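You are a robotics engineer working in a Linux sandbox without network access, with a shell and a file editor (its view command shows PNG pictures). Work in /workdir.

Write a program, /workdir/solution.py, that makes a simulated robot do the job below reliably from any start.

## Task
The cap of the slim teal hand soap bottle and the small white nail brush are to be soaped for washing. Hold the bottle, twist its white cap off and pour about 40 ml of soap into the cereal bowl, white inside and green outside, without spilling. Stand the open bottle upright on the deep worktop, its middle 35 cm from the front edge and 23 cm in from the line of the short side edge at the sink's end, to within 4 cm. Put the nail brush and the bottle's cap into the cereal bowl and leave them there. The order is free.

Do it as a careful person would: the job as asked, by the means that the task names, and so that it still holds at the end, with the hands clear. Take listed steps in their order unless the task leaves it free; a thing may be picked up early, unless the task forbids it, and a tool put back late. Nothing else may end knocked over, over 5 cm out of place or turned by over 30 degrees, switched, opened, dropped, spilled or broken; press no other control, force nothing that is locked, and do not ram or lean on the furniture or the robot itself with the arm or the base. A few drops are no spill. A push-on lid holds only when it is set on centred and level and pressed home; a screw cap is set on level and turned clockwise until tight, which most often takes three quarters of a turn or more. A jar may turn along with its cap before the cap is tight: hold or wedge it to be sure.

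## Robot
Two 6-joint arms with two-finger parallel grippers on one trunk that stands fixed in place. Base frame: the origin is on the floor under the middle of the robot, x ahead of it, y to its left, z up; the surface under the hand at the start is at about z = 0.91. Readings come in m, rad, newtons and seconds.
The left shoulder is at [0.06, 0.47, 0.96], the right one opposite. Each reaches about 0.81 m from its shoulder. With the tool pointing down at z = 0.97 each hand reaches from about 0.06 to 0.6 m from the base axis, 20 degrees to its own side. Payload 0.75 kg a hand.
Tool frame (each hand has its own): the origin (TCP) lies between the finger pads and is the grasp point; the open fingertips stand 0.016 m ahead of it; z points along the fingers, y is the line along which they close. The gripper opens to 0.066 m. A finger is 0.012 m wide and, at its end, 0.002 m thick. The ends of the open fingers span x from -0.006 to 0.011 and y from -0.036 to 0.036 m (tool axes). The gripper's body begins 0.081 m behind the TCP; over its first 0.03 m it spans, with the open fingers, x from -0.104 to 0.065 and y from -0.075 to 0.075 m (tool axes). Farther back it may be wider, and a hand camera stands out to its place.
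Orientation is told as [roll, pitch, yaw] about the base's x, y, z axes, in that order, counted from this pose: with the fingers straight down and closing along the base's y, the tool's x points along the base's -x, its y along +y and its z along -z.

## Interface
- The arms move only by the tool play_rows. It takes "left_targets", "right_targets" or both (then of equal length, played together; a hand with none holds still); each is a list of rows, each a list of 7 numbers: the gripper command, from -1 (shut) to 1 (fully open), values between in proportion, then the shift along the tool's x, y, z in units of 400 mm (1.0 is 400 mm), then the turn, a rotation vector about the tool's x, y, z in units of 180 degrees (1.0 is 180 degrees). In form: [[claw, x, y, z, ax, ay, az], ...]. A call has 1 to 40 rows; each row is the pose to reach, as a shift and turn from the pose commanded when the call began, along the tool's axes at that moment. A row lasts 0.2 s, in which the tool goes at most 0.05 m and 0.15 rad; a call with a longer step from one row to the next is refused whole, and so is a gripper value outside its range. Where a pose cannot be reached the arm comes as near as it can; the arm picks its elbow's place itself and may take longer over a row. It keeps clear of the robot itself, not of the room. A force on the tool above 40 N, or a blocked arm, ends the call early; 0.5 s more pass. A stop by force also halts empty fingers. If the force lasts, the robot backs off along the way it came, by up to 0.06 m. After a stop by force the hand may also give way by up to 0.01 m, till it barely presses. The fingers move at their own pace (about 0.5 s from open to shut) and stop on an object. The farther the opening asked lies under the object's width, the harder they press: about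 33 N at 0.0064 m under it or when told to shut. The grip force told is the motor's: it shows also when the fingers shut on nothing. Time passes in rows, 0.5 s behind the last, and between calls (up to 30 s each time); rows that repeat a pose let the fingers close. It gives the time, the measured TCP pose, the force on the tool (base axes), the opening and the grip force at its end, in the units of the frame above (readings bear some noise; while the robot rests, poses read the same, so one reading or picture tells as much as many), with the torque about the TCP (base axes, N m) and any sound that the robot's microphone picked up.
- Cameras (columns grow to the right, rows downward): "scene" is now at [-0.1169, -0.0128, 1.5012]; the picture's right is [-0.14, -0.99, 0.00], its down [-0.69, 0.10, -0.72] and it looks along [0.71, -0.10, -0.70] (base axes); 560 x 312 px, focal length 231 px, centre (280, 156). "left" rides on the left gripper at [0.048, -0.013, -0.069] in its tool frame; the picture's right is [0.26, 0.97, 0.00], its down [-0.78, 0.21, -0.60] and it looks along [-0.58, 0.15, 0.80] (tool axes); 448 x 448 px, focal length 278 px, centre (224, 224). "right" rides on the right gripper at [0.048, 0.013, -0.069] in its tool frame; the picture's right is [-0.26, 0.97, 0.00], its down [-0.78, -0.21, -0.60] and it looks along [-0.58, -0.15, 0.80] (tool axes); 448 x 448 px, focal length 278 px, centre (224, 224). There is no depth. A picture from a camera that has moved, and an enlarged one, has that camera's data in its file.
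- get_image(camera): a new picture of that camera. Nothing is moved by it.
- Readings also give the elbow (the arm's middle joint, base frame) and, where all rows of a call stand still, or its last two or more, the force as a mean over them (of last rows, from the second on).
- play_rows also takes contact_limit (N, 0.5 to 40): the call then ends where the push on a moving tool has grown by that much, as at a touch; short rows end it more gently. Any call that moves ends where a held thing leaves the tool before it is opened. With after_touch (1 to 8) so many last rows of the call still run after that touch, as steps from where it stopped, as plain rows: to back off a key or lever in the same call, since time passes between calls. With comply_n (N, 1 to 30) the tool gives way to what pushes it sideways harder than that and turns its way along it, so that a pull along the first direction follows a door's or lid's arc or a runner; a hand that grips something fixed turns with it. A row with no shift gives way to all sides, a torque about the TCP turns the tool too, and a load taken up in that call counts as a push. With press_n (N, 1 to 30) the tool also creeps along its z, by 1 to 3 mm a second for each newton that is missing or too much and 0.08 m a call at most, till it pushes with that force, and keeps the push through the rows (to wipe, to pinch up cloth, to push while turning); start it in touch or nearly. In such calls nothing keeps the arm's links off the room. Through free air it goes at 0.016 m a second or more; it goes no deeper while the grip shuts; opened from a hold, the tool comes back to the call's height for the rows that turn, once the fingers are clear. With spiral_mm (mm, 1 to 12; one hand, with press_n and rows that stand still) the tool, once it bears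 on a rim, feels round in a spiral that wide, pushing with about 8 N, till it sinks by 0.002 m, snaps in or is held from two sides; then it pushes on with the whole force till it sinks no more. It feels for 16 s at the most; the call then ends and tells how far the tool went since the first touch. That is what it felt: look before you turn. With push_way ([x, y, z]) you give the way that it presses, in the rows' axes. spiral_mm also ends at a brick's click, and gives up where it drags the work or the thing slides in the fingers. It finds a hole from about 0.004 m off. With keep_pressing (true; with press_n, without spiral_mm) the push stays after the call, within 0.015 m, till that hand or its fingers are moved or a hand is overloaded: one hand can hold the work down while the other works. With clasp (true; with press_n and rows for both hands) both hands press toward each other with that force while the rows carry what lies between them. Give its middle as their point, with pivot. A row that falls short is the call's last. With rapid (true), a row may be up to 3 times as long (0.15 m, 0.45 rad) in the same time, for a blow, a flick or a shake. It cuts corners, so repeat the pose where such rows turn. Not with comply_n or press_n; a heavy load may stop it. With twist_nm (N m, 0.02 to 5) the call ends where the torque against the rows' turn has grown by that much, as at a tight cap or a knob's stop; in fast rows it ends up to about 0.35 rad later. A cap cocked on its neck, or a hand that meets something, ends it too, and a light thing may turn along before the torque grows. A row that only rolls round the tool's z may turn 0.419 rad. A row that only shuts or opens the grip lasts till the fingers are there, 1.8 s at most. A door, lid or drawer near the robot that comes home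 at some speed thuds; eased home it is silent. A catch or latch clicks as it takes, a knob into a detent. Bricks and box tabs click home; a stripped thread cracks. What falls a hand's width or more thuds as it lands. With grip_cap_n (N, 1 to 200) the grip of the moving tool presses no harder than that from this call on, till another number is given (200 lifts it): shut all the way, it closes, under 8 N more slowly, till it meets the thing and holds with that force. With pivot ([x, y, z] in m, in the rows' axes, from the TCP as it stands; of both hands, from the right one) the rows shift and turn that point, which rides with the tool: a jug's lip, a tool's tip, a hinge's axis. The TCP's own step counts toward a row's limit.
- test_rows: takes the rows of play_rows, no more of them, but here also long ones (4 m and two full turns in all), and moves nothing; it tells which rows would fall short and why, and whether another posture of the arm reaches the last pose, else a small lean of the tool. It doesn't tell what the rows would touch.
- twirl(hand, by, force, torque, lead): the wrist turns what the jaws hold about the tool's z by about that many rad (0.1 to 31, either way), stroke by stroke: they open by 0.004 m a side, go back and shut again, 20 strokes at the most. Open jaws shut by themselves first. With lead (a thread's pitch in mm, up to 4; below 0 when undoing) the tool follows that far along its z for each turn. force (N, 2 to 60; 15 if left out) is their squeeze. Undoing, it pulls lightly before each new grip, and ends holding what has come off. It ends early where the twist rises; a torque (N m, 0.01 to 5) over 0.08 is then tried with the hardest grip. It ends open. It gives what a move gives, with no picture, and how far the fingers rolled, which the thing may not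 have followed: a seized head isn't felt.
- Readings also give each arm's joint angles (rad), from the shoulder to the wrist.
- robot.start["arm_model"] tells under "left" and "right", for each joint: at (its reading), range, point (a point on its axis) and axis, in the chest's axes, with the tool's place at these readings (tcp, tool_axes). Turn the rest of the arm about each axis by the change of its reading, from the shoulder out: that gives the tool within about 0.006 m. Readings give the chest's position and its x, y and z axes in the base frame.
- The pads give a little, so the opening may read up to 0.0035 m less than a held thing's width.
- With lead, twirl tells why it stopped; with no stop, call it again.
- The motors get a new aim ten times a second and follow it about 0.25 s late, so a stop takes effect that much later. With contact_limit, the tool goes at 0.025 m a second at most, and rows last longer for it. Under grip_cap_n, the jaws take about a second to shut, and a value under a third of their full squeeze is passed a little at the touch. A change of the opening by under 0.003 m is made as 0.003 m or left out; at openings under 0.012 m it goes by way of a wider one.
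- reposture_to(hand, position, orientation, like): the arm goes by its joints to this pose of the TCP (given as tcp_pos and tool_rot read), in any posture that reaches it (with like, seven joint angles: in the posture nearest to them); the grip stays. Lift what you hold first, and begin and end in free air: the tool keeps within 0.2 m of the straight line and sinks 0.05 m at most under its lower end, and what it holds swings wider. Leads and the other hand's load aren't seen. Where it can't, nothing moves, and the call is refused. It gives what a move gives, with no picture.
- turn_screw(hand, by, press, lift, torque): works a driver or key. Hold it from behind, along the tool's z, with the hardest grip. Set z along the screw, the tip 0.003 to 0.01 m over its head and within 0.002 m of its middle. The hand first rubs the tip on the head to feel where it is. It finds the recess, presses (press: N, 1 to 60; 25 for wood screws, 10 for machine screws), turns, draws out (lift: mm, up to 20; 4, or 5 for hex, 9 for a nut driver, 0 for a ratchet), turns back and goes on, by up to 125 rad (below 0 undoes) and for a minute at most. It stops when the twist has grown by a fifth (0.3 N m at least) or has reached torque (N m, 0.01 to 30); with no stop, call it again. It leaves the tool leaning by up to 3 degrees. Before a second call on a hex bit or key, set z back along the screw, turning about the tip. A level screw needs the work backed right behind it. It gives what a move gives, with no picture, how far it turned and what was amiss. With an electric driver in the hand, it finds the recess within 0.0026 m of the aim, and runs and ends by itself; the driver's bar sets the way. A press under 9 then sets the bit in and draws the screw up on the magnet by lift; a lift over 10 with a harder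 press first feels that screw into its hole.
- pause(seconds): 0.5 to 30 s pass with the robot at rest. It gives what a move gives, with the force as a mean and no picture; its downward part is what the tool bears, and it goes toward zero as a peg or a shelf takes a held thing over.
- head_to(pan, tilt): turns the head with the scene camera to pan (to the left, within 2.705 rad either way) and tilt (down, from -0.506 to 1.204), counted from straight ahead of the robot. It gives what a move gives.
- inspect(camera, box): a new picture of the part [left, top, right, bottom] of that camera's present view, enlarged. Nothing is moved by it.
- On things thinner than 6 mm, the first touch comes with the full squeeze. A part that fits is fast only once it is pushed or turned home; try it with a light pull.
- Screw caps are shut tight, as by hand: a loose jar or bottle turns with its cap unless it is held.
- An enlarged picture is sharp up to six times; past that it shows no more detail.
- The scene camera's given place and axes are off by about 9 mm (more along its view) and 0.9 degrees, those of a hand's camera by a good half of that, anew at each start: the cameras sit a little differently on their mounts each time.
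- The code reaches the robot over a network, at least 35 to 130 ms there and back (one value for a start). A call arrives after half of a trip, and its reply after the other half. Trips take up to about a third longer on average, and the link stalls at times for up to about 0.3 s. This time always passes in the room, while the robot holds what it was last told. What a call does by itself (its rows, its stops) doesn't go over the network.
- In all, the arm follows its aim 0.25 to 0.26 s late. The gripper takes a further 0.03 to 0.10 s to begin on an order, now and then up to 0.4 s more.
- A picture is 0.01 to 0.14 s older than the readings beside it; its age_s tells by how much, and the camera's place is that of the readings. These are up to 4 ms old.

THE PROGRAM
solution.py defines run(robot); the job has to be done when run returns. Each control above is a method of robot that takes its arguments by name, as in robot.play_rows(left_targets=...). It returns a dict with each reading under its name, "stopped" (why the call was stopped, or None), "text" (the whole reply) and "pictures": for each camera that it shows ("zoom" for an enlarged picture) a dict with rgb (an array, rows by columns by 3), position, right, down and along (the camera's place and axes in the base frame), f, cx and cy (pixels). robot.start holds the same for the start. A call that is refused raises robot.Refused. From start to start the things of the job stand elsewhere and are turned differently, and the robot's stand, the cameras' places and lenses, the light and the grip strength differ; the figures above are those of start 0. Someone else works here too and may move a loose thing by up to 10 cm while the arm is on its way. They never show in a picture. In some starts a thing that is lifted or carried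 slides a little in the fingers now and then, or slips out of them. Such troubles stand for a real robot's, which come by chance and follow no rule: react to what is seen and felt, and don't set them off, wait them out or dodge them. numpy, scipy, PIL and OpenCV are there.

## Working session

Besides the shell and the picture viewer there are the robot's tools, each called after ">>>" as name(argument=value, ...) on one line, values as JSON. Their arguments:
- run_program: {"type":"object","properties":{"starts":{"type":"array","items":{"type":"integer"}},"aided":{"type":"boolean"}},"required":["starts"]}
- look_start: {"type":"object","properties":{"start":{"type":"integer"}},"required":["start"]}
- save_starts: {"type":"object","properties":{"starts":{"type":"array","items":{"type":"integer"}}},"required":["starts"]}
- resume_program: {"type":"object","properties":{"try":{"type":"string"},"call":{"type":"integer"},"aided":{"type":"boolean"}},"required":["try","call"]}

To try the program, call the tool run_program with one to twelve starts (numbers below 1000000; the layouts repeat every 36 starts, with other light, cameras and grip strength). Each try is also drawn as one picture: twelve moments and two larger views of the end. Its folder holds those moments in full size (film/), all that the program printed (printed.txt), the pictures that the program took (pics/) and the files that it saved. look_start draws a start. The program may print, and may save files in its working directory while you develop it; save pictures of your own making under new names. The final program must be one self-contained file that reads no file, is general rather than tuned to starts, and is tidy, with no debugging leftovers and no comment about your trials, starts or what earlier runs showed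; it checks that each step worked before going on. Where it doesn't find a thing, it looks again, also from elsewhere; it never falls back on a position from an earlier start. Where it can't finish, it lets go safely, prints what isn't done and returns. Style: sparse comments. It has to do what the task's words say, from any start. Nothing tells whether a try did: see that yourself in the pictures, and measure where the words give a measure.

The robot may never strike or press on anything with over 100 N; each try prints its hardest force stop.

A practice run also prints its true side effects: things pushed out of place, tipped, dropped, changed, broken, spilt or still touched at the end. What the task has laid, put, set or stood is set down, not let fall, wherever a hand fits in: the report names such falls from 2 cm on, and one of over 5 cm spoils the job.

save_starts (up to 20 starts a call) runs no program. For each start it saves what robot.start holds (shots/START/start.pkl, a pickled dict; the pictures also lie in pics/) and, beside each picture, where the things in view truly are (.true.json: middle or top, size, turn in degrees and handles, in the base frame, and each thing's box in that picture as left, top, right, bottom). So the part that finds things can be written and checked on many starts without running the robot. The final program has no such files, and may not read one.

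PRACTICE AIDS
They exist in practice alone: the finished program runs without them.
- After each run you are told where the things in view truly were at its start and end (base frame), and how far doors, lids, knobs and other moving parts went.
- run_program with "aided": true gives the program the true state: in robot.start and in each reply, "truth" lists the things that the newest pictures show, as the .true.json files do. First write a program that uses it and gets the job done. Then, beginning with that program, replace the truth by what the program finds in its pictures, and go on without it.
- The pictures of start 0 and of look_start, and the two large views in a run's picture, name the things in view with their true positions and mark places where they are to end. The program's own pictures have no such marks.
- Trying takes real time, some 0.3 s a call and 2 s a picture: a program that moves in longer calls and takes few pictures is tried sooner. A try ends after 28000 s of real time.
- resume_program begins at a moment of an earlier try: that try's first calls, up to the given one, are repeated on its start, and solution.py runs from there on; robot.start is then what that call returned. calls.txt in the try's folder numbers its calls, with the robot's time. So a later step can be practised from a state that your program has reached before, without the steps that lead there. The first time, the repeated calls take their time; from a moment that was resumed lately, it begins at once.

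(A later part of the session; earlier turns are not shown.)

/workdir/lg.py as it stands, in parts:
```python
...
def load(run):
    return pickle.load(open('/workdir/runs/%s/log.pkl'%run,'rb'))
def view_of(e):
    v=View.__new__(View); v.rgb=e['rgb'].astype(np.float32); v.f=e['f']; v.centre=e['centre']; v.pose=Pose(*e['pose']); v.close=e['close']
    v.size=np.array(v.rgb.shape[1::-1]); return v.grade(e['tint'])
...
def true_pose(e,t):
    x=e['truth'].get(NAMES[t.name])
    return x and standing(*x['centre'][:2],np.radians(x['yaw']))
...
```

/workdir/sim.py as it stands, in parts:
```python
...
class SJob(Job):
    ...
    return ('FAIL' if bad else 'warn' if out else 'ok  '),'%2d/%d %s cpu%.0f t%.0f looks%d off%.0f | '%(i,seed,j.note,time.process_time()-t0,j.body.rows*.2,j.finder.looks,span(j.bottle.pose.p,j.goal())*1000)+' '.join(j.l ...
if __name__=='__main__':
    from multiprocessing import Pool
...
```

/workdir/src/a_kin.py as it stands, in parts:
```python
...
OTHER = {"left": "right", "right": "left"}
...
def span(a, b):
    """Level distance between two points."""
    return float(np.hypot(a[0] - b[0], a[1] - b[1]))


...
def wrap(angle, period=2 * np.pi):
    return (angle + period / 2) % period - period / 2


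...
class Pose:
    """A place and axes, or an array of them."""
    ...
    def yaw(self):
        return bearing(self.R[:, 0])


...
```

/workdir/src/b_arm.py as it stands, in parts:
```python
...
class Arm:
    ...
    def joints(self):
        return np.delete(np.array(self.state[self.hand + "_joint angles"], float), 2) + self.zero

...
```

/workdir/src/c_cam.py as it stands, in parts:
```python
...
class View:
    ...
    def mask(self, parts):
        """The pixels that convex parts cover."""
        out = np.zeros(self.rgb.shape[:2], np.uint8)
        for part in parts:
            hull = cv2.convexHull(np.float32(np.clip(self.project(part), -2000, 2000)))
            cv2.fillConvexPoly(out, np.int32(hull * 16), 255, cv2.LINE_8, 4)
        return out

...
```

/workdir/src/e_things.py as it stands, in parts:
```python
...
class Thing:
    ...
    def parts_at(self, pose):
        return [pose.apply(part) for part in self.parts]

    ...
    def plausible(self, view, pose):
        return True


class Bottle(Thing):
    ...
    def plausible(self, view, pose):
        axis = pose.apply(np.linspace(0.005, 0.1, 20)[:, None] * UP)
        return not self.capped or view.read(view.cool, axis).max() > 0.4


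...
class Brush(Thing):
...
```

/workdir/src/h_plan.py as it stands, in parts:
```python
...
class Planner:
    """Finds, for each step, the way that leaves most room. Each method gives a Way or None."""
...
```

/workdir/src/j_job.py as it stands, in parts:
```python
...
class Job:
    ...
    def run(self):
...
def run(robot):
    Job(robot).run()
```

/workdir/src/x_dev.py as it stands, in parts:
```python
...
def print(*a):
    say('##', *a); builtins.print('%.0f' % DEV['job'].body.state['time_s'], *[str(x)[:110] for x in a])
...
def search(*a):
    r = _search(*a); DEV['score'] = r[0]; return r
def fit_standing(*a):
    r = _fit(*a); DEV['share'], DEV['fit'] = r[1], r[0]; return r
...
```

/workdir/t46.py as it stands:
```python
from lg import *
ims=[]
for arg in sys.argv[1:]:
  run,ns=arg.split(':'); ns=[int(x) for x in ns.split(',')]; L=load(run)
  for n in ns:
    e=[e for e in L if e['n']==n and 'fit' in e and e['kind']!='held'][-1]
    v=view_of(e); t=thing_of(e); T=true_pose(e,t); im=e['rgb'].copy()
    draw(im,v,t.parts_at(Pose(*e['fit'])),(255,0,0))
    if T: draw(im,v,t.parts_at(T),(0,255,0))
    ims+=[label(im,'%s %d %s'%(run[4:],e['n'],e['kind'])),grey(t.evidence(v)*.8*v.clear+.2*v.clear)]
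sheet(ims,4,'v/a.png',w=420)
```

>>> run_program(starts=[30,35,18,36,37,38,39,41,45,46,49,50], aided=true)

```text
start 30: the program ran to its end; ended at 371 s after 291 calls; force stops 1, the hardest at 40 N; side effects: none; picture: runs/030_start30/film.png
truly, at the start (base frame, m): hand soap bottle middle [0.606, 0.005, 0.991], turned -107.0 degrees; cereal bowl middle [0.603, -0.213, 0.944], turned -9.0 degrees; deep worktop top [0.69, 0.37, 0.91], turned -90.0 degrees; nail brush middle [0.419, 0.077, 0.929], turned 96.0 degrees; lid middle [0.606, 0.005, 1.068], turned -107.0 degrees; mug middle [0.42, 0.532, 0.957], turned -90.0 degrees; scrubbing brush middle [0.42, 0.393, 0.952], turned -90.0 degrees; mug middle [0.42, 0.682, 0.957], turned -90.0 degrees
truly, at the end (base frame, m): hand soap bottle middle [0.658, -0.053, 0.991], turned -160.0 degrees; cereal bowl middle [0.603, -0.213, 0.944], turned -9.0 degrees; deep worktop top [0.69, 0.37, 0.91], turned -90.0 degrees; nail brush middle [0.612, -0.214, 0.952], turned -2.0 degrees; lid middle [0.623, -0.212, 0.925], turned -97.0 degrees; mug middle [0.42, 0.532, 0.957], turned -90.0 degrees; scrubbing brush middle [0.42, 0.393, 0.952], turned -90.0 degrees; mug middle [0.42, 0.682, 0.957], turned -90.0 degrees; potato middle [0.635, 0.285, 0.939], turned -70.0 degrees; side plate middle [0.663, 0.54, 0.92], turned -90.0 degrees
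truly, parts that move: kettle lid turns from 0 (shut) to 82 (open) degrees: -0 at the start, -0 to -0 on the way, -0 at the end; cutlery drawer slides from 0 (shut) to 420 (open) mm: 0 at the start, 0 to 0 on the way, 0 at the end; towel drawer slides from 0 (shut) to 420 (open) mm: 0 at the start, 0 to 0 on the way, 0 at the end
134 Trouble in pouring the soap: the right arm stopped short (stopped in row 4 (right hand): the force on the tool
END 363 s, poured 42.2 off goal 9

start 35: the program ran to its end; ended at 343 s after 258 calls; force stops 0; side effects: none; picture: runs/030_start35/film.png
truly, at the start (base frame, m): hand soap bottle middle [0.549, 0.168, 0.991], turned -6.0 degrees; cereal bowl middle [0.45, 0.005, 0.944], turned 31.0 degrees; deep worktop top [0.64, 0.52, 0.91], turned -90.0 degrees; nail brush middle [0.367, 0.278, 0.929], turned -56.0 degrees; lid middle [0.549, 0.168, 1.068], turned -6.0 degrees; cucumber end middle [0.575, 0.335, 0.933], turned -90.0 degrees; carrot top middle [0.6, 0.29, 0.933], turned -90.0 degrees; scrubbing brush middle [0.37, 0.543, 0.952], turned -90.0 degrees; potato middle [0.585, 0.435, 0.939], turned -70.0 degrees; squeezed lime half middle [0.65, 0.325, 0.932], turned -90.0 degrees
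truly, at the end (base frame, m): hand soap bottle middle [0.609, 0.09, 0.991], turned -59.0 degrees; cereal bowl middle [0.45, 0.005, 0.944], turned 31.0 degrees; deep worktop top [0.64, 0.52, 0.91], turned -90.0 degrees; nail brush middle [0.446, 0.004, 0.948], turned -10.0 degrees; lid middle [0.474, 0.011, 0.929], turned -47.0 degrees; scrubbing brush middle [0.37, 0.543, 0.952], turned -90.0 degrees; mug middle [0.37, 0.682, 0.957], turned -90.0 degrees; potato middle [0.585, 0.435, 0.939], turned -70.0 degrees; cucumber end middle [0.575, 0.335, 0.933], turned -90.0 degrees; carrot top middle [0.6, 0.29, 0.933], turned -90.0 degrees; spoon middle [0.605, 0.547, 0.919], turned -10.0 degrees; plastic board middle [0.63, 0.36, 0.915], turned -90.0 degrees; potato middle [0.66, 0.415, 0.939], turned -20.0 degrees; squeezed lime half middle [0.65, 0.325, 0.932], turned -90.0 degrees; mug middle [0.37, 0.832, 0.957], turned -90.0 degrees; side plate middle [0.613, 0.69, 0.92], turned -90.0 degrees
truly, parts that move: cutlery drawer slides from 0 (shut) to 420 (open) mm: 0 at the start, 0 to 0 on the way, 0 at the end; kettle lid turns from 0 (shut) to 82 (open) degrees: -0 at the start, -0 to -0 on the way, -0 at the end
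END 336 s, poured 45.3 off goal 13

start 18: the program ran to its end; ended at 407 s after 325 calls; force stops 0; side effects: none; picture: runs/030_start18/film.png
truly, at the start (base frame, m): hand soap bottle middle [0.515, 0.067, 0.991], turned 91.0 degrees; cereal bowl middle [0.412, -0.153, 0.944], turned -102.0 degrees; deep worktop top [0.64, 0.42, 0.91], turned -90.0 degrees; nail brush middle [0.478, 0.175, 0.929], turned 51.0 degrees; lid middle [0.515, 0.067, 1.068], turned 91.0 degrees; scrubbing brush middle [0.37, 0.443, 0.952], turned -90.0 degrees; cucumber end middle [0.575, 0.235, 0.933], turned -90.0 degrees; carrot top middle [0.6, 0.19, 0.933], turned -90.0 degrees
truly, at the end (base frame, m): hand soap bottle middle [0.617, 0.0, 0.991], turned 165.0 degrees; cereal bowl middle [0.412, -0.153, 0.944], turned -102.0 degrees; deep worktop top [0.64, 0.42, 0.91], turned -90.0 degrees; nail brush middle [0.404, -0.154, 0.949], turned 156.0 degrees; scrubbing brush middle [0.37, 0.443, 0.952], turned -90.0 degrees; mug middle [0.37, 0.582, 0.957], turned -90.0 degrees; mug middle [0.37, 0.732, 0.957], turned -90.0 degrees; potato middle [0.585, 0.335, 0.939], turned -70.0 degrees; spoon middle [0.605, 0.447, 0.919], turned -10.0 degrees; side plate middle [0.613, 0.59, 0.92], turned -90.0 degrees; cucumber end middle [0.575, 0.235, 0.933], turned -90.0 degrees; potato middle [0.66, 0.315, 0.939], turned -20.0 degrees; plastic board middle [0.63, 0.26, 0.915], turned -90.0 degrees
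truly, parts that move: cutlery drawer slides from 0 (shut) to 420 (open) mm: 0 at the start, 0 to 0 on the way, 0 at the end; kettle lid turns from 0 (shut) to 82 (open) degrees: -0 at the start, -0 to -0 on the way, -0 at the end; soap pump slides from 0 (shut) to 13 (open) mm: -0 at the start, -0 to -0 on the way, -0 at the end
END 399 s, poured 39.7 off goal 17

start 36: the program ran to its end; ended at 386 s after 297 calls; force stops 0; side effects: none; picture: runs/030_start36/film.png
truly, at the start (base frame, m): hand soap bottle middle [0.559, 0.026, 0.991], turned -150.0 degrees; cereal bowl middle [0.348, -0.146, 0.944], turned -174.0 degrees; deep worktop top [0.64, 0.42, 0.91], turned -90.0 degrees; nail brush middle [0.459, 0.239, 0.929], turned -154.0 degrees; lid middle [0.559, 0.026, 1.068], turned -150.0 degrees; scrubbing brush middle [0.37, 0.443, 0.952], turned -90.0 degrees; mug middle [0.37, 0.582, 0.957], turned -90.0 degrees; mug middle [0.37, 0.732, 0.957], turned -90.0 degrees; potato middle [0.585, 0.335, 0.939], turned -70.0 degrees; side plate middle [0.613, 0.59, 0.92], turned -90.0 degrees; spoon middle [0.605, 0.447, 0.919], turned -10.0 degrees; cucumber end middle [0.575, 0.235, 0.933], turned -90.0 degrees; potato middle [0.66, 0.315, 0.939], turned -20.0 degrees
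truly, at the end (base frame, m): hand soap bottle middle [0.603, -0.002, 0.991], turned -113.0 degrees; cereal bowl middle [0.348, -0.146, 0.944], turned -174.0 degrees; deep worktop top [0.64, 0.42, 0.91], turned -90.0 degrees; nail brush middle [0.349, -0.144, 0.952], turned -160.0 degrees; scrubbing brush middle [0.37, 0.443, 0.952], turned -90.0 degrees; mug middle [0.37, 0.582, 0.957], turned -90.0 degrees; mug middle [0.37, 0.732, 0.957], turned -90.0 degrees; potato middle [0.585, 0.335, 0.939], turned -70.0 degrees; side plate middle [0.613, 0.59, 0.92], turned -90.0 degrees; spoon middle [0.605, 0.447, 0.919], turned -10.0 degrees; cucumber end middle [0.575, 0.235, 0.933], turned -90.0 degrees; potato middle [0.66, 0.315, 0.939], turned -20.0 degrees
truly, parts that move: cutlery drawer slides from 0 (shut) to 420 (open) mm: 0 at the start, 0 to 0 on the way, 0 at the end; kettle lid turns from 0 (shut) to 82 (open) degrees: -0 at the start, -0 to -0 on the way, -0 at the end; towel drawer slides from 0 (shut) to 420 (open) mm: 0 at the start, 0 to 0 on the way, 0 at the end
END 378 s, poured 40.2 off goal 4

start 37: the program ran to its end; ended at 353 s after 302 calls; force stops 2, the hardest at 40 N; side effects: none; picture: runs/030_start37/film.png
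truly, at the start (base frame, m): hand soap bottle middle [0.538, 0.068, 0.991], turned 22.0 degrees; cereal bowl middle [0.37, -0.145, 0.944], turned -130.0 degrees; deep worktop top [0.64, 0.42, 0.91], turned -90.0 degrees; nail brush middle [0.358, 0.092, 0.929], turned -74.0 degrees; lid middle [0.538, 0.068, 1.068], turned 22.0 degrees; scrubbing brush middle [0.37, 0.443, 0.952], turned -90.0 degrees; cucumber end middle [0.575, 0.235, 0.933], turned -90.0 degrees; carrot top middle [0.6, 0.19, 0.933], turned -90.0 degrees
truly, at the end (base frame, m): hand soap bottle middle [0.605, 0.006, 0.991], turned 60.0 degrees; cereal bowl middle [0.37, -0.145, 0.944], turned -130.0 degrees; deep worktop top [0.64, 0.42, 0.91], turned -90.0 degrees; nail brush middle [0.364, -0.145, 0.948], turned -2.0 degrees; lid middle [0.392, -0.144, 0.927], turned 104.0 degrees; scrubbing brush middle [0.37, 0.443, 0.952], turned -90.0 degrees; mug middle [0.37, 0.582, 0.957], turned -90.0 degrees; mug middle [0.37, 0.732, 0.957], turned -90.0 degrees; potato middle [0.585, 0.335, 0.939], turned -70.0 degrees; spoon middle [0.605, 0.447, 0.919], turned -10.0 degrees; side plate middle [0.613, 0.59, 0.92], turned -90.0 degrees; cucumber end middle [0.575, 0.235, 0.933], turned -90.0 degrees; potato middle [0.66, 0.315, 0.939], turned -20.0 degrees; plastic board middle [0.63, 0.26, 0.915], turned -90.0 degrees
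truly, parts that move: kettle lid turns from 0 (shut) to 82 (open) degrees: -0 at the start, -0 to -0 on the way, -0 at the end; cutlery drawer slides from 0 (shut) to 420 (open) mm: 0 at the start, 0 to 0 on the way, 0 at the end; towel drawer slides from 0 (shut) to 420 (open) mm: 0 at the start, 0 to 0 on the way, 0 at the end
94 Trouble in unscrewing the cap: the right arm stopped short (stopped in row 1 (right hand): the force on the to
139 Trouble in pouring the soap: the right arm stopped short (stopped in row 4 (right hand): the force on the tool
END 345 s, poured 42.2 off goal 8

start 38: the program ran to its end; ended at 402 s after 299 calls; force stops 0; side effects: none; picture: runs/030_start38/film.png
truly, at the start (base frame, m): hand soap bottle middle [0.54, 0.158, 0.991], turned 138.0 degrees; cereal bowl middle [0.561, -0.057, 0.944], turned -148.0 degrees; deep worktop top [0.64, 0.52, 0.91], turned -90.0 degrees; nail brush middle [0.35, 0.166, 0.929], turned -81.0 degrees; lid middle [0.54, 0.158, 1.068], turned 138.0 degrees; mug middle [0.37, 0.682, 0.957], turned -90.0 degrees; scrubbing brush middle [0.37, 0.543, 0.952], turned -90.0 degrees; mug middle [0.37, 0.832, 0.957], turned -90.0 degrees; tumbler middle [0.37, 1.0, 0.956], turned -90.0 degrees
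truly, at the end (base frame, m): hand soap bottle middle [0.607, 0.098, 0.991], turned 172.0 degrees; cereal bowl middle [0.561, -0.057, 0.944], turned -148.0 degrees; deep worktop top [0.64, 0.52, 0.91], turned -90.0 degrees; nail brush middle [0.558, -0.052, 0.943], turned 53.0 degrees; lid middle [0.589, -0.066, 0.93], turned -78.0 degrees; scrubbing brush middle [0.37, 0.543, 0.952], turned -90.0 degrees; mug middle [0.37, 0.682, 0.957], turned -90.0 degrees; potato middle [0.585, 0.435, 0.939], turned -70.0 degrees; cucumber end middle [0.575, 0.335, 0.933], turned -90.0 degrees; carrot top middle [0.6, 0.29, 0.933], turned -90.0 degrees; spoon middle [0.605, 0.547, 0.919], turned -10.0 degrees; plastic board middle [0.63, 0.36, 0.915], turned -90.0 degrees; potato middle [0.66, 0.415, 0.939], turned -20.0 degrees; mug middle [0.37, 0.832, 0.957], turned -90.0 degrees; squeezed lime half middle [0.65, 0.325, 0.932], turned -90.0 degrees; side plate middle [0.613, 0.69, 0.92], turned -90.0 degrees
truly, parts that move: cutlery drawer slides from 0 (shut) to 420 (open) mm: 0 at the start, 0 to 0 on the way, 0 at the end; kettle lid turns from 0 (shut) to 82 (open) degrees: -0 at the start, -0 to -0 on the way, -0 at the end; kettle switch turns from 0 (shut) to 14 (open) degrees: 0 at the start, 0 to 0 on the way, 0 at the end; towel drawer slides from 0 (shut) to 420 (open) mm: 0 at the start, 0 to 0 on the way, 0 at the end
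END 395 s, poured 40.5 off goal 7

start 39: the program ran to its end; ended at 366 s after 283 calls; force stops 0; side effects: none; picture: runs/030_start39/film.png
truly, at the start (base frame, m): hand soap bottle middle [0.529, -0.101, 0.991], turned 3.0 degrees; cereal bowl middle [0.408, -0.019, 0.944], turned 87.0 degrees; deep worktop top [0.64, 0.42, 0.91], turned -90.0 degrees; nail brush middle [0.546, 0.087, 0.929], turned 170.0 degrees; lid middle [0.529, -0.101, 1.068], turned 3.0 degrees; scrubbing brush middle [0.37, 0.443, 0.952], turned -90.0 degrees; mug middle [0.37, 0.582, 0.957], turned -90.0 degrees; mug middle [0.37, 0.732, 0.957], turned -90.0 degrees; potato middle [0.585, 0.335, 0.939], turned -70.0 degrees; side plate middle [0.613, 0.59, 0.92], turned -90.0 degrees; spoon middle [0.605, 0.447, 0.919], turned -10.0 degrees; cucumber end middle [0.575, 0.235, 0.933], turned -90.0 degrees; potato middle [0.66, 0.315, 0.939], turned -20.0 degrees
truly, at the end (base frame, m): hand soap bottle middle [0.606, 0.002, 0.991], turned 73.0 degrees; cereal bowl middle [0.408, -0.019, 0.944], turned 87.0 degrees; deep worktop top [0.64, 0.42, 0.91], turned -90.0 degrees; nail brush middle [0.41, -0.016, 0.94], turned 157.0 degrees; lid middle [0.407, -0.045, 0.929], turned 132.0 degrees; scrubbing brush middle [0.37, 0.443, 0.952], turned -90.0 degrees; mug middle [0.37, 0.582, 0.957], turned -90.0 degrees; mug middle [0.37, 0.732, 0.957], turned -90.0 degrees; potato middle [0.585, 0.335, 0.939], turned -70.0 degrees; side plate middle [0.613, 0.59, 0.92], turned -90.0 degrees; spoon middle [0.605, 0.447, 0.919], turned -10.0 degrees; cucumber end middle [0.575, 0.235, 0.933], turned -90.0 degrees; potato middle [0.66, 0.315, 0.939], turned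 -20.0 degrees
truly, parts that move: kettle lid turns from 0 (shut) to 82 (open) degrees: -0 at the start, -0 to -0 on the way, -0 at the end; cutlery drawer slides from 0 (shut) to 420 (open) mm: 0 at the start, 0 to 0 on the way, 0 at the end
256 Trouble in standing the bottle in its place: the bottle has slid in the fingers
END 357 s, poured 38.9 off goal 6

start 41: the program ran to its end; ended at 315 s after 263 calls; force stops 0; side effects: none; picture: runs/030_start41/film.png
truly, at the start (base frame, m): hand soap bottle middle [0.603, -0.164, 0.991], turned -166.0 degrees; cereal bowl middle [0.457, -0.259, 0.944], turned 172.0 degrees; deep worktop top [0.69, 0.27, 0.91], turned -90.0 degrees; nail brush middle [0.487, 0.063, 0.929], turned 29.0 degrees; lid middle [0.603, -0.164, 1.068], turned -166.0 degrees; mug middle [0.42, 0.432, 0.957], turned -90.0 degrees; mug middle [0.42, 0.582, 0.957], turned -90.0 degrees; scrubbing brush middle [0.42, 0.293, 0.952], turned -90.0 degrees; tumbler middle [0.42, 0.75, 0.956], turned -90.0 degrees; side plate middle [0.663, 0.44, 0.92], turned -90.0 degrees
truly, at the end (base frame, m): hand soap bottle middle [0.655, -0.149, 0.991], turned 171.0 degrees; cereal bowl middle [0.457, -0.259, 0.944], turned 172.0 degrees; deep worktop top [0.69, 0.27, 0.91], turned -90.0 degrees; nail brush middle [0.447, -0.249, 0.946], turned 46.0 degrees; lid middle [0.472, -0.266, 0.925], turned 160.0 degrees; mug middle [0.42, 0.432, 0.957], turned -90.0 degrees; mug middle [0.42, 0.582, 0.957], turned -90.0 degrees; scrubbing brush middle [0.42, 0.293, 0.952], turned -90.0 degrees; tumbler middle [0.42, 0.75, 0.956], turned -90.0 degrees; side plate middle [0.663, 0.44, 0.92], turned -90.0 degrees
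truly, parts that move: soap pump slides from 0 (shut) to 13 (open) mm: -0 at the start, -0 to -0 on the way, -0 at the end; wide utensil drawer slides from 0 (shut) to 420 (open) mm: 0 at the start, 0 to 0 on the way, 0 at the end; kettle lid turns from 0 (shut) to 82 (open) degrees: -0 at the start, -0 to -0 on the way, -0 at the end; cutlery drawer slides from 0 (shut) to 420 (open) mm: 0 at the start, 0 to 0 on the way, 0 at the end
END 315 s, poured 39.9 off goal 5

start 45: the program ran to its end; ended at 338 s after 272 calls; force stops 0; side effects: none; picture: runs/030_start45/film.png
truly, at the start (base frame, m): hand soap bottle middle [0.53, 0.05, 0.991], turned 35.0 degrees; cereal bowl middle [0.364, -0.121, 0.944], turned -72.0 degrees; deep worktop top [0.64, 0.42, 0.91], turned -90.0 degrees; nail brush middle [0.431, 0.138, 0.929], turned -169.0 degrees; lid middle [0.53, 0.05, 1.068], turned 35.0 degrees; scrubbing brush middle [0.37, 0.443, 0.952], turned -90.0 degrees; cucumber end middle [0.575, 0.235, 0.933], turned -90.0 degrees; carrot top middle [0.6, 0.19, 0.933], turned -90.0 degrees
truly, at the end (base frame, m): hand soap bottle middle [0.602, 0.002, 0.991], turned 66.0 degrees; cereal bowl middle [0.364, -0.121, 0.944], turned -72.0 degrees; deep worktop top [0.64, 0.42, 0.91], turned -90.0 degrees; nail brush middle [0.353, -0.136, 0.939], turned 144.0 degrees; lid middle [0.386, -0.121, 0.925], turned -14.0 degrees; scrubbing brush middle [0.37, 0.443, 0.952], turned -90.0 degrees; mug middle [0.37, 0.582, 0.957], turned -90.0 degrees; mug middle [0.37, 0.732, 0.957], turned -90.0 degrees; potato middle [0.585, 0.335, 0.939], turned -70.0 degrees; spoon middle [0.605, 0.447, 0.919], turned -10.0 degrees; side plate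 middle [0.613, 0.59, 0.92], turned -90.0 degrees; cucumber end middle [0.575, 0.235, 0.933], turned -90.0 degrees; potato middle [0.66, 0.315, 0.939], turned -20.0 degrees; plastic board middle [0.63, 0.26, 0.915], turned -90.0 degrees
truly, parts that move: cutlery drawer slides from 0 (shut) to 420 (open) mm: 0 at the start, 0 to 0 on the way, 0 at the end; kettle lid turns from 0 (shut) to 82 (open) degrees: -0 at the start, -0 to -0 on the way, -0 at the end; towel drawer slides from 0 (shut) to 420 (open) mm: 0 at the start, 0 to 0 on the way, 0 at the end
END 330 s, poured 38.9 off goal 3

start 46: the program ran to its end; ended at 312 s after 227 calls; force stops 0; side effects: none; picture: runs/030_start46/film.png
truly, at the start (base frame, m): hand soap bottle middle [0.553, 0.175, 0.991], turned 81.0 degrees; cereal bowl middle [0.374, 0.042, 0.944], turned 99.0 degrees; nail brush middle [0.395, 0.322, 0.929], turned 50.0 degrees; lid middle [0.553, 0.175, 1.068], turned 81.0 degrees; cucumber end middle [0.575, 0.335, 0.933], turned -90.0 degrees; scrubbing brush middle [0.37, 0.543, 0.952], turned -90.0 degrees; carrot top middle [0.6, 0.29, 0.933], turned -90.0 degrees
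truly, at the end (base frame, m): hand soap bottle middle [0.602, 0.101, 0.991], turned 159.0 degrees; cereal bowl middle [0.374, 0.042, 0.944], turned 99.0 degrees; deep worktop top [0.64, 0.52, 0.91], turned -90.0 degrees; nail brush middle [0.374, 0.042, 0.939], turned -21.0 degrees; lid middle [0.373, 0.072, 0.93], turned 133.0 degrees; scrubbing brush middle [0.37, 0.543, 0.952], turned -90.0 degrees; mug middle [0.37, 0.682, 0.957], turned -90.0 degrees; potato middle [0.585, 0.435, 0.939], turned -70.0 degrees; cucumber end middle [0.575, 0.335, 0.933], turned -90.0 degrees; carrot top middle [0.6, 0.29, 0.933], turned -90.0 degrees; spoon middle [0.605, 0.547, 0.919], turned -10.0 degrees; plastic board middle [0.63, 0.36, 0.915], turned -90.0 degrees; potato middle [0.66, 0.415, 0.939], turned -20.0 degrees; mug middle [0.37, 0.832, 0.957], turned -90.0 degrees; squeezed lime half middle [0.65, 0.325, 0.932], turned -90.0 degrees; side plate middle [0.613, 0.69, 0.92], turned -90.0 degrees
truly, parts that move: cutlery drawer slides from 0 (shut) to 420 (open) mm: 0 at the start, 0 to 0 on the way, 0 at the end; kettle lid turns from 0 (shut) to 82 (open) degrees: -0 at the start, -0 to -0 on the way, -0 at the end
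END 304 s, poured 43.5 off goal 2

start 49: the program ran to its end; ended at 336 s after 291 calls; force stops 0; side effects: none; picture: runs/030_start49/film.png
truly, at the start (base frame, m): hand soap bottle middle [0.6, -0.079, 0.991], turned -84.0 degrees; cereal bowl middle [0.429, -0.211, 0.944], turned 31.0 degrees; deep worktop top [0.69, 0.32, 0.91], turned -90.0 degrees; nail brush middle [0.477, 0.035, 0.929], turned 88.0 degrees; lid middle [0.6, -0.079, 1.068], turned -84.0 degrees; mug middle [0.42, 0.482, 0.957], turned -90.0 degrees; scrubbing brush middle [0.42, 0.343, 0.952], turned -90.0 degrees; mug middle [0.42, 0.632, 0.957], turned -90.0 degrees; tumbler middle [0.42, 0.8, 0.956], turned -90.0 degrees; side plate middle [0.663, 0.49, 0.92], turned -90.0 degrees
truly, at the end (base frame, m): hand soap bottle middle [0.649, -0.099, 0.991], turned -118.0 degrees; cereal bowl middle [0.429, -0.211, 0.944], turned 31.0 degrees; deep worktop top [0.69, 0.32, 0.91], turned -90.0 degrees; nail brush middle [0.426, -0.212, 0.948], turned 2.0 degrees; lid middle [0.401, -0.209, 0.93], turned 115.0 degrees; mug middle [0.42, 0.482, 0.957], turned -90.0 degrees; scrubbing brush middle [0.42, 0.343, 0.952], turned -90.0 degrees; mug middle [0.42, 0.632, 0.957], turned -90.0 degrees; tumbler middle [0.42, 0.8, 0.956], turned -90.0 degrees; side plate middle [0.663, 0.49, 0.92], turned -90.0 degrees
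truly, parts that move: wide utensil drawer slides from 0 (shut) to 420 (open) mm: 0 at the start, 0 to 0 on the way, 0 at the end; cutlery drawer slides from 0 (shut) to 420 (open) mm: 0 at the start, 0 to 0 on the way, 0 at the end; kettle lid turns from 0 (shut) to 82 (open) degrees: -0 at the start, -0 to -0 on the way, -0 at the end
220 Trouble in standing the bottle in its place: the bottle has slid in the fingers
END 328 s, poured 44.5 off goal 1

start 50: the program ran to its end; ended at 368 s after 282 calls; force stops 0; side effects: none; picture: runs/030_start50/film.png
truly, at the start (base frame, m): hand soap bottle middle [0.563, 0.072, 0.991], turned 8.0 degrees; cereal bowl middle [0.372, -0.108, 0.944], turned -83.0 degrees; deep worktop top [0.69, 0.47, 0.91], turned -90.0 degrees; nail brush middle [0.615, 0.127, 0.929], turned 173.0 degrees; lid middle [0.563, 0.072, 1.068], turned 7.0 degrees; scrubbing brush middle [0.42, 0.493, 0.952], turned -90.0 degrees; cucumber end middle [0.625, 0.285, 0.933], turned -90.0 degrees; carrot top middle [0.65, 0.24, 0.933], turned -90.0 degrees
truly, at the end (base frame, m): hand soap bottle middle [0.648, 0.044, 0.991], turned -23.0 degrees; cereal bowl middle [0.372, -0.108, 0.944], turned -83.0 degrees; deep worktop top [0.69, 0.47, 0.91], turned -90.0 degrees; nail brush middle [0.377, -0.117, 0.952], turned 138.0 degrees; scrubbing brush middle [0.42, 0.493, 0.952], turned -90.0 degrees; mug middle [0.42, 0.632, 0.957], turned -90.0 degrees; mug middle [0.42, 0.782, 0.957], turned -90.0 degrees; potato middle [0.635, 0.385, 0.939], turned -70.0 degrees; cucumber end middle [0.625, 0.285, 0.933], turned -90.0 degrees
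truly, parts that move: cutlery drawer slides from 0 (shut) to 420 (open) mm: 0 at the start, 0 to 0 on the way, 0 at the end; kettle lid turns from 0 (shut) to 82 (open) degrees: -0 at the start, -0 to -0 on the way, -0 at the end
END 358 s, poured 45.6 off goal 6
```

```bash
cd /workdir; export OMP_NUM_THREADS=1; for s in 30 37; do grep -B6 -A5 "!!" runs/030_start$s/dev.txt | cut -c1-130; echo ======; done; for r in runs/030_start*; do echo -n "${r:9} "; grep "errors" $r/dev.txt | tail -1 | cut -c22-170; done
```

```text
[106 119.4]    grip left 0.042 0.0424 lag [-0.  1. -1.]
[108 123.6]    grip left 0.0 0.0255 lag [ 0. -0.  1.]
[112 129.7]    held cap off (tool axes) [ 0. -1.  1.] tilt true/own 24 23 w 0.0255
[112 129.7]    spot bowl head OK score 0.87 share 0.98 shift [ 0. -0.] err [11. -5.] yaw 0
[113 129.7]    spot nail brush head no score 0.47 share 0.58 shift [4. 1.] err [14. -8.] yaw 1
[113 129.7] > pour
[115 133.8] !! play_rows stopped in row 4 (right hand): the force on the tool passed its limit at 40 N (the readings are from afte
[115 133.8] ## Trouble in pouring the soap: the right arm stopped short (stopped in row 4 (right hand): the force on the tool pass
[117 134.6]    spot bowl head OK score 0.83 share 0.98 shift [ 2. -1.] err [13. -6.] yaw 0
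[118 134.6]    spot nail brush head no score 0.54 share 0.50 shift [-0.  0.] err [10. -8.] yaw -0
[118 134.6] > pour
[120 141.1]    held bottle off (tool axes) [ 0.  1. -8.] tilt true/own 1 1 w 0.0283
======
[ 52  63.7] > uncap
[ 53  63.7] > pick bottle right 
[ 55  68.6]    spot bottle hand OK score 0.53 share 0.97 shift [ 1. -1.] err [-4. -1.] yaw 0
[ 57  69.8]    grip right 0.066 0.0661 lag [0. 1. 6.]
[ 79  84.5]    grip right 0.0 0.0281 lag [1. 1. 1.]
[ 82  90.4]    held bottle off (tool axes) [-3. -3.  1.] tilt true/own 22 22 w 0.0281
[ 86  94.2] !! play_rows stopped in row 1 (right hand): the force on the tool passed its limit at 40 N (the readings are from afte
[ 86  94.2] ## Trouble in unscrewing the cap: the right arm stopped short (stopped in row 1 (right hand): the force on the tool pa
[ 89  95.0]    spot nail brush head no score 0.44 share 0.60 shift [-1. -0.] err [-2.  0.] yaw 5
[ 89  95.0] > uncap
[ 92  97.9]    seat [-4. -0. -4.] deg -1 sure 0.37
[ 93  99.4]    grip left 0.054 0.054 lag [-2.  0.  3.]
--
[107 120.2]    grip left 0.0 0.0251 lag [ 0. -0. -1.]
[109 124.8]    grip left 0.042 0.0422 lag [ 0. -0. -1.]
[111 128.9]    grip left 0.0 0.0255 lag [-1.  0. -0.]
[115 134.9]    held cap off (tool axes) [-1.  1. -3.] tilt true/own 23 23 w 0.0255
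[116 134.9]    spot nail brush head no score 0.45 share 0.59 shift [-1. -0.] err [-2.  0.] yaw 3
[116 134.9] > pour
[118 138.6] !! play_rows stopped in row 4 (right hand): the force on the tool passed its limit at 40 N (the readings are from afte
[118 138.6] ## Trouble in pouring the soap: the right arm stopped short (stopped in row 4 (right hand): the force on the tool pass
[120 139.4]    held cap off (tool axes) [-1. -0. -0.] tilt true/own 17 17 w 0.0255
[121 139.4] > pour
[123 146.9]    held bottle off (tool axes) [3. 1. 4.] tilt true/own 2 0 w 0.0281
[127 154.4]    held bottle off (tool axes) [ 4. -2.  2.] tilt true/own 3 0 w 0.0281
======
start18  corner [ 2. -1.] bowl err [-2. -1.] yaw 0 bottle err [-5. -1.] yaw 2 nail brush  head [ 2.1 -3.2  7.5]
start30  corner [14. -6.] bowl err [11. -5.] yaw 0 bottle err [ 7. -6.] yaw 4 nail brush err [11. -8.] yaw 0 head [-0.1  4.8 28.4]
start35  corner [ 4. -2.] bowl err [ 1. -0.] yaw 0 bottle err [-3. -1.] yaw -3 nail brush err [1. 1.] yaw 1 head [ -6.1  -1.9 -26.7]
start36  corner [ 1. -2.] bowl err [-3. -2.] yaw 0 bottle err [-6. -3.] yaw 1 nail brush err [-0. -1.] yaw 1 head [ 0.1  2.7 -0.5]
start37  corner [1. 0.] bowl err [-3. -0.] yaw 0 bottle err [-5. -0.] yaw 2 nail brush err [-1.  0.] yaw -0 head [ 4.3 -1.9 -6.9]
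start38  corner [ 7. -0.] bowl err [ 2. -1.] yaw 0 bottle err [-1. -2.] yaw -3 nail brush err [ 3. -0.] yaw -0 head [-0.7  9.6 26.4]
start39  corner [-2. -1.] bowl err [-4. -1.] yaw 0 bottle err [-7. -2.] yaw -0 nail brush err [-2. -2.] yaw -0 head [-13.2   1.6  -9.4]
start41  corner [ 7. -0.] bowl err [6. 1.] yaw 0 bottle err [5. 1.] yaw -0 nail brush err [ 7. -0.] yaw 0 head [ 1.  -0.3  8.3]
start45  corner [2. 2.] bowl err [-2.  3.] yaw 0 bottle err [-5.  3.] yaw 0 nail brush err [0. 4.] yaw 1 head [11.5 -1.7  1.5]
start46  corner [ 9. -0.] bowl err [6. 0.] yaw 0 bottle err [ 2. -1.] yaw 6 nail brush err [ 7. -0.] yaw -0 head [-3.8  2.9 -4.9]
start49  corner [1. 3.] bowl err [-0.  2.] yaw 0 bottle err [-3.  1.] yaw -2 nail brush err [2. 2.] yaw -1 head [ 3.7 -4.   7. ]
start50  corner [ 4. -2.] bowl err [ 3. -2.] yaw 0 bottle err [ 1. -1.] yaw -2 nail brush err [4. 1.] yaw -0 head [ 3.5 -1.4 28.6]
```

```bash
cd /workdir; export OMP_NUM_THREADS=1; cat > t51.py <<'E'
from sim import *
import sim
u0,p0=Planner.uncap,Job.pour
class J(SJob):
    def twist_off(s,h,x):
        s.log.append('|HOLD %s CAP %.2f|'%(s.arms[OTHER[h]].aim,s.arms[h].aim[2])); SJob.twist_off(s,h,x)
    def soap_poured(s,sp):
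        if sp.tilt>1.3 and not getattr(s,'x',0): s.x=1; s.log.append('|POUR %.2f|'%s.arms[s.bottle.hand].aim[2])
        return max(s.poured,(np.degrees(s.flow_tilt)-87)*10)
    def pick(s,t,h,o):
        Job.pick(s,t,h,o); s.log.append('|%s %.2f|'%(t.name[:2],s.arms[h].aim[2]))
    def put_down(s,t,w): s.log.append('|-%s %.2f|'%(t.name[:2],w.joints[:,2].min())); Job.put_down(s,t,w)
def f(i):
    j=J(i); j.run(); return i,''.join(x for x in j.log if x[0]=='|').replace('||',' ')
SJ=SJob
if __name__=='__main__':
    from multiprocessing import Pool
    with Pool(2) as p:
        for r in p.imap(f,[1,30,11,0,2,3,5,9,10,13,14,18]): builtins.print(*r,flush=True)
E
python3 t51.py
```

```text
1 |bo 0.88 HOLD [ 1.23  0.78  0.69  0.    0.76 -0.  ] CAP 1.54 POUR 2.32 -bo 1.02 -ca 0.59 ca 0.64 na 0.83|
30 |bo 0.89 HOLD [ 1.07  0.72  0.73  0.3   0.9  -0.41] CAP 1.33 POUR 1.73 -bo 0.84 -ca 0.53 ca 1.65 na 0.72|
11 |bo 0.81 -bo 0.84 bo 1.00 HOLD [ 1.06  0.66  0.9   0.39  0.73 -0.5 ] CAP 1.33 POUR 1.51 -bo 0.94 -ca 1.32 ca 0.76 na 1.36 -na 1.16 na 0.67|
0 |bo 0.96 HOLD [ 1.23  0.78  0.69 -0.    0.76  0.  ] CAP 1.54 POUR 2.37 -bo 1.02 -ca 1.54 ca 0.88 na 1.63 -na 1.17 na 0.68|
2 |bo 1.83 HOLD [ 1.04  0.24  1.58  0.59  0.51 -0.74] CAP 1.18 POUR 0.86 -bo 1.41 -ca 1.22 ca 1.21 na 1.92 -na 1.83 na 0.74|
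3 |bo 1.64 HOLD [ 1.15  0.74  0.81  0.49  0.63 -0.57] CAP 1.47 POUR 1.86 -bo 0.93 na 0.89 bo 0.99 -bo 0.74|
5 |bo 1.41 HOLD [ 1.07  0.72  0.73  0.3   0.9  -0.41] CAP 1.33 POUR 2.30 -bo 0.77 -ca 1.34 ca 0.80 na 0.65|
9 |bo 0.94 HOLD [ 1.15  0.74  0.81  0.49  0.63 -0.57] CAP 1.47 POUR 2.25 -bo 0.94 -ca 1.24 ca 1.11 na 1.59|
10 |bo 1.33 HOLD [ 1.05  0.25  1.43  0.39  0.69 -0.54] CAP 1.06 POUR 2.01 -bo 1.29 na 1.89|
13 |bo 0.85 HOLD [ 1.07  0.72  0.73  0.3   0.9  -0.41] CAP 1.33 POUR 2.29 -bo 0.97 -ca 1.40 ca 0.63 na 0.75|
14 |bo 1.12 HOLD [ 0.94  0.23  1.49  0.32  0.75 -0.48] CAP 0.95 POUR 1.37 -bo 1.86 na 0.95 bo 1.86 -bo 0.93|
18 |bo 1.08 HOLD [ 1.12  0.53  1.18  0.63  0.5  -0.74] CAP 1.32 POUR 1.13 -bo 0.83 na 1.07 -na 1.19 na 0.65|
```

```bash
cd /workdir; export OMP_NUM_THREADS=1; head -9 runs/030_start30/dev.txt | cut -c1-170; head -8 runs/030_start18/dev.txt | cut -c1-150; grep -c "spot nail" runs/030_start18/dev.txt; grep "spot nail.*OK" runs/030_start18/dev.txt | cut -c1-150;  grep -A12 "put_down bottle" runs/030_start18/dev.txt | tail -14 | cut -c1-150; python3 t46.py 030_start18:13 030_start30:113
```

```text
[  2   1.6] > prepare
[ 10   5.9]    spot bowl head OK score 0.88 share 0.98 shift [-2. -0.] err [ 26. -15.] yaw 0
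[ 12   5.9]    spot bottle head OK score 0.88 share 0.90 shift [ 5. -1.] err [ 22. -16.] yaw 4
[ 14   5.9]    spot nail brush head OK score 0.79 share 0.82 shift [-0. -3.] err [ 26. -18.] yaw 0
[ 14   5.9]    errors corner [ 29. -16.] bowl err [ 26. -15.] yaw 0 bottle err [ 22. -16.] yaw 4 nail brush err [ 26. -18.] yaw 0 head [ 9.9 -5.4 39.3]
[ 25  23.0]    zero left [ 0.  -0.  -0.  -0.2 -0.1 -0.5] mount [  0.1  -2.  -17.8]
[ 39  44.3]    zero right [ 1.  -0.1 -0.1 -3.  -2.1  5.4] mount [  4.5  -5.9 -11.3]
[ 44  53.9]    spot bowl hand OK score 0.78 share 0.99 shift [-18.  12.] err [ 8. -3.] yaw 0
[ 46  56.8]    spot bowl head OK score 0.88 share 0.98 shift [-0. -0.] err [ 26. -15.] yaw 0
[  2   1.6] > prepare
[ 14   6.8]    spot nail brush head no score 0.41 share 0.73 shift [-0.  3.] err [-6.  1.] yaw -3
[ 15   6.8]    spot nail brush head no score 0.60 share 0.51 shift [-2.  2.] err [178. 197.] yaw -56
[ 16   6.8]    spot nail brush head no score 0.54 share 0.48 shift [-0. -1.] err [ 47. 178.] yaw 38
[ 17   6.8]    spot nail brush head no score 0.35 share 0.41 shift [-14.  -8.] err [198.  78.] yaw 40
[ 18   6.8]    spot nail brush head no score 0.37 share 0.42 shift [-8. 12.] err [ 47. 106.] yaw 38
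[ 18   6.8]    errors corner [-3.  0.] bowl err [-7. -0.] yaw 0 bottle err [-10.   0.] yaw 2 nail brush  head [0.8 0.2 3.9]
[ 29  24.5]    zero left [ 0.4  0.1  0.1 -0.2  2.3 -4.8] mount [-5.6  2.4 -1.3]
59
[ 84  96.6]    spot nail brush hand OK score 0.58 share 0.93 shift [ 13. -42.] err [7. 1.] yaw 0
[243 311.4]    spot nail brush hand OK score 0.52 share 0.84 shift [-15.  -5.] err [-8. -3.] yaw 0
[250 320.1]    respot nail brush hand OK score 0.89 share 0.96 shift [-2.  1.] err [-9. -3.] yaw -1
[256 322.9]    respot nail brush hand OK score 0.81 share 0.82 shift [0. 0.] err [-9. -2.] yaw -1
[292 364.1]    respot nail brush hand OK score 0.98 share 0.86 shift [ 6. -0.] err [ 5. -2.] yaw -0
[298 366.9]    respot nail brush hand OK score 0.79 share 0.77 shift [-0.  0.] err [ 5. -1.] yaw 0
[195 254.2] > put_down bottle 1.00
[200 269.5]    width left bottle 0.0267 -> 0.0253
[204 271.9]    held bottle off (tool axes) [ 6.  5. -0.] tilt true/own 10 0 w 0.0253
[206 274.4]    down 16.0 lag [0.4 0.1 1.7]
[207 275.4]    down 8.0 lag [0.4 0.4 2.1]
[208 276.4]    down -0.0 lag [1.1 0.5 8.3]
[209 277.4]    down -8.0 lag [ 2.1 -0.2 15.4]
[210 278.6]    grip left 0.066 0.0653 lag [1. 0. 5.]
[215 287.8]    left bottle [0.617, 0.0, 0.991] yaw 165.0 tilt 0 meant [ 0.602 -0.001  0.91 ]
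[218 287.8]    spot nail brush head no score 0.40 share 0.69 shift [-8. -2.] err [-1. -1.] yaw -1
[218 287.8] > sink cap
[223 295.4]    rim hand True share 0.93 err [ 6. -2.] yaw 0
[227 301.6]    grip right 0.036 0.0361 lag [ 1. -1. -1.]Traceback (most recent call last):
  File "/workdir/t46.py", line 6, in <module>
    e=[e for e in L if e['n']==n and 'fit' in e and e['kind']!='held'][-1]
      ~~~~~~~~~~~~~~~~~~~~~~~~~~~~~~~~~~~~~~~~~~~~~~~~~~~~~~~~~~~~~~~~^^^^
IndexError: list index out of range
```

View /workdir/v/a.png

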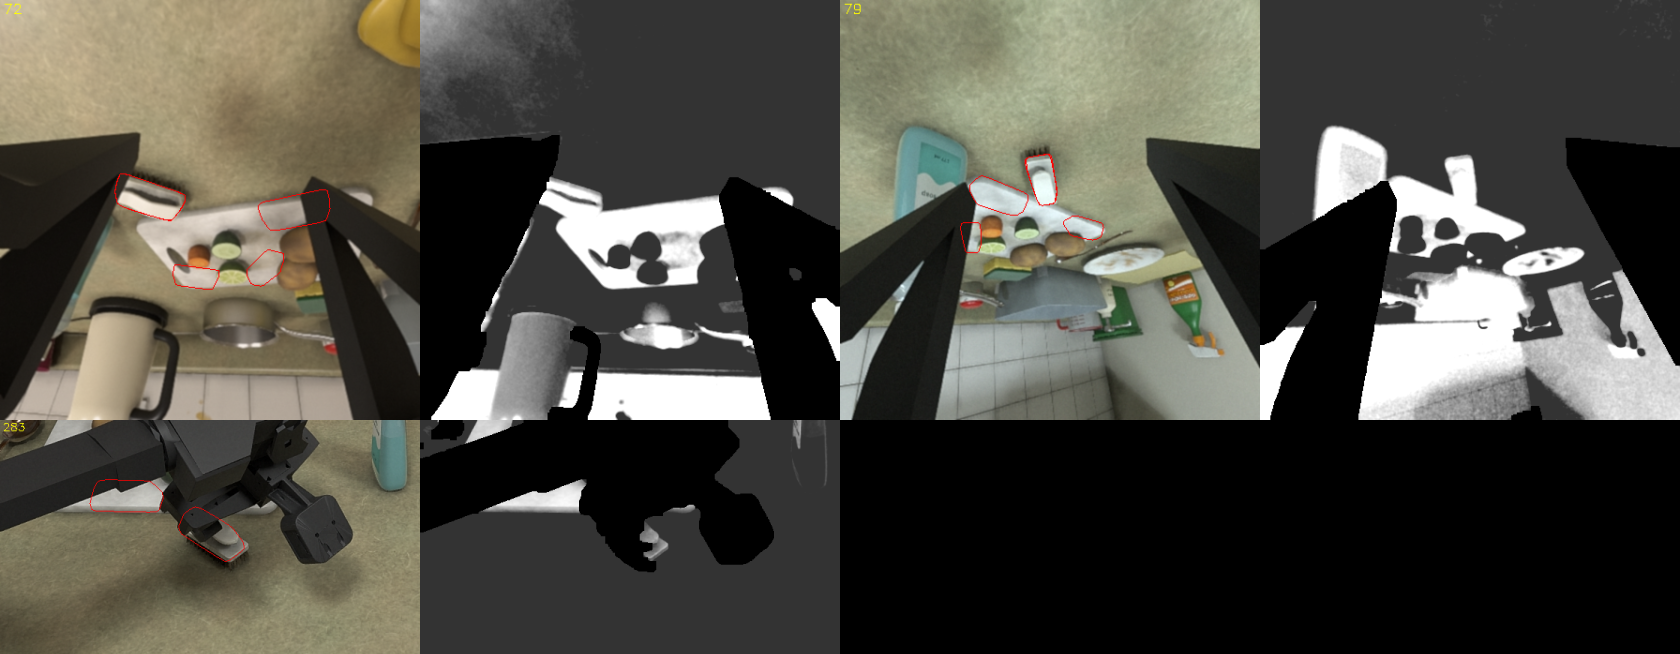

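```bash
cd /workdir; export OMP_NUM_THREADS=1; cat > t52.py <<'E'
from lg import *
class B2(Brush):
    def evidence(s,v): return v.pale
    def edges(s,v): return v.hues
class B3(Brush):
    def evidence(s,v): return v.pale*(1-v.teal)
    def edges(s,v): return v.pale*(1-v.teal)
class B4(Brush):
    def evidence(s,v): return v.pale*(1-v.teal)
    def edges(s,v): return v.hues
class B5(Brush):
    def edges(s,v): return v.hues
K=[Brush,B2,B3,B4,B5]; R=[];F=[]
for f in sorted(glob.glob('runs/02[78]_*/log.pkl'))+sorted(glob.glob('runs/030_*/log.pkl')):
    run=f.split('/')[1]; seen=set(); c=0
    for e in load(run):
        if e['kind']=='spot' and e['thing']=='nail brush' and not e['close'] and e['n'] not in seen and 'nail brush' in e['truth'] and e['truth']['nail brush']['tilt']<10 and c<6:
            seen.add(e['n']); v=view_of(e); T=true_pose(e,Brush()); P=Pose(*e['fit'])
            if span(e['near'],T.p)>.04:
                row=[]
                for k in K:
                    t=k(); sc,p=search(v,v.clear,t,e['near'],.04,.004,t.yaws); p,sh=fit_standing(v,t,p); row.append(sc*sh*(span(p.p,T.p)>.03)*(1 if t.plausible(v,p) else -1))
                F.append(row); continue
            if v.clear[v.mask(Brush().parts_at(T))>0].mean()<.9: continue
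            row=[]; c+=1
            for k in K:
                t=k(); sc,p=search(v,v.clear,t,T.p,.04,.004,t.yaws); p,sh=fit_standing(v,t,p); row.append((sc*sh,*((p.p-T.p)[:2]*1000),abs(np.degrees(wrap(p.yaw()-T.yaw(),np.pi))),t.plausible(v,p)))
            R.append(row)
R=np.array(R);F=np.array(F); print(len(R),len(F))
for i,k in enumerate(K):
    print(k.__name__,'proof pct',np.percentile(R[:,i,0],[0,5,15,50]),'err mean',R[:,i,1:3].mean(0),'>20mm',(np.hypot(R[:,i,1],R[:,i,2])>20).sum(),'yaw',np.percentile(R[:,i,3],[50,90,100]),'marked',R[:,i,4].mean().round(2),'| false marked max %.2f unmarked %.2f'%(F[:,i].max(),-F[:,i].min()))
E
python3 t52.py; python3 t46.py 030_start18:14 030_start30:113
```

```text
72 25
Brush proof pct [0.035 0.056 0.18  0.293] err mean [ 5.735 -3.399] >20mm 4 yaw [ 1.863  6.805 89.287] marked 0.99 | false marked max -0.06 unmarked 0.31
B2 proof pct [0.291 0.423 0.438 0.735] err mean [ 4.156 -3.805] >20mm 2 yaw [0.863 5.801 6.629] marked 1.0 | false marked max -0.15 unmarked 0.43
B3 proof pct [0.218 0.318 0.33  0.636] err mean [ 4.951 -3.727] >20mm 2 yaw [0.66  1.789 4.903] marked 1.0 | false marked max -0.06 unmarked 0.38
B4 proof pct [0.291 0.423 0.438 0.735] err mean [ 4.136 -3.806] >20mm 2 yaw [0.954 5.801 6.629] marked 1.0 | false marked max -0.15 unmarked 0.43
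B5 proof pct [0.097 0.132 0.295 0.438] err mean [ 4.682 -3.6  ] >20mm 4 yaw [ 1.159  5.882 85.638] marked 1.0 | false marked max -0.14 unmarked 0.36
```

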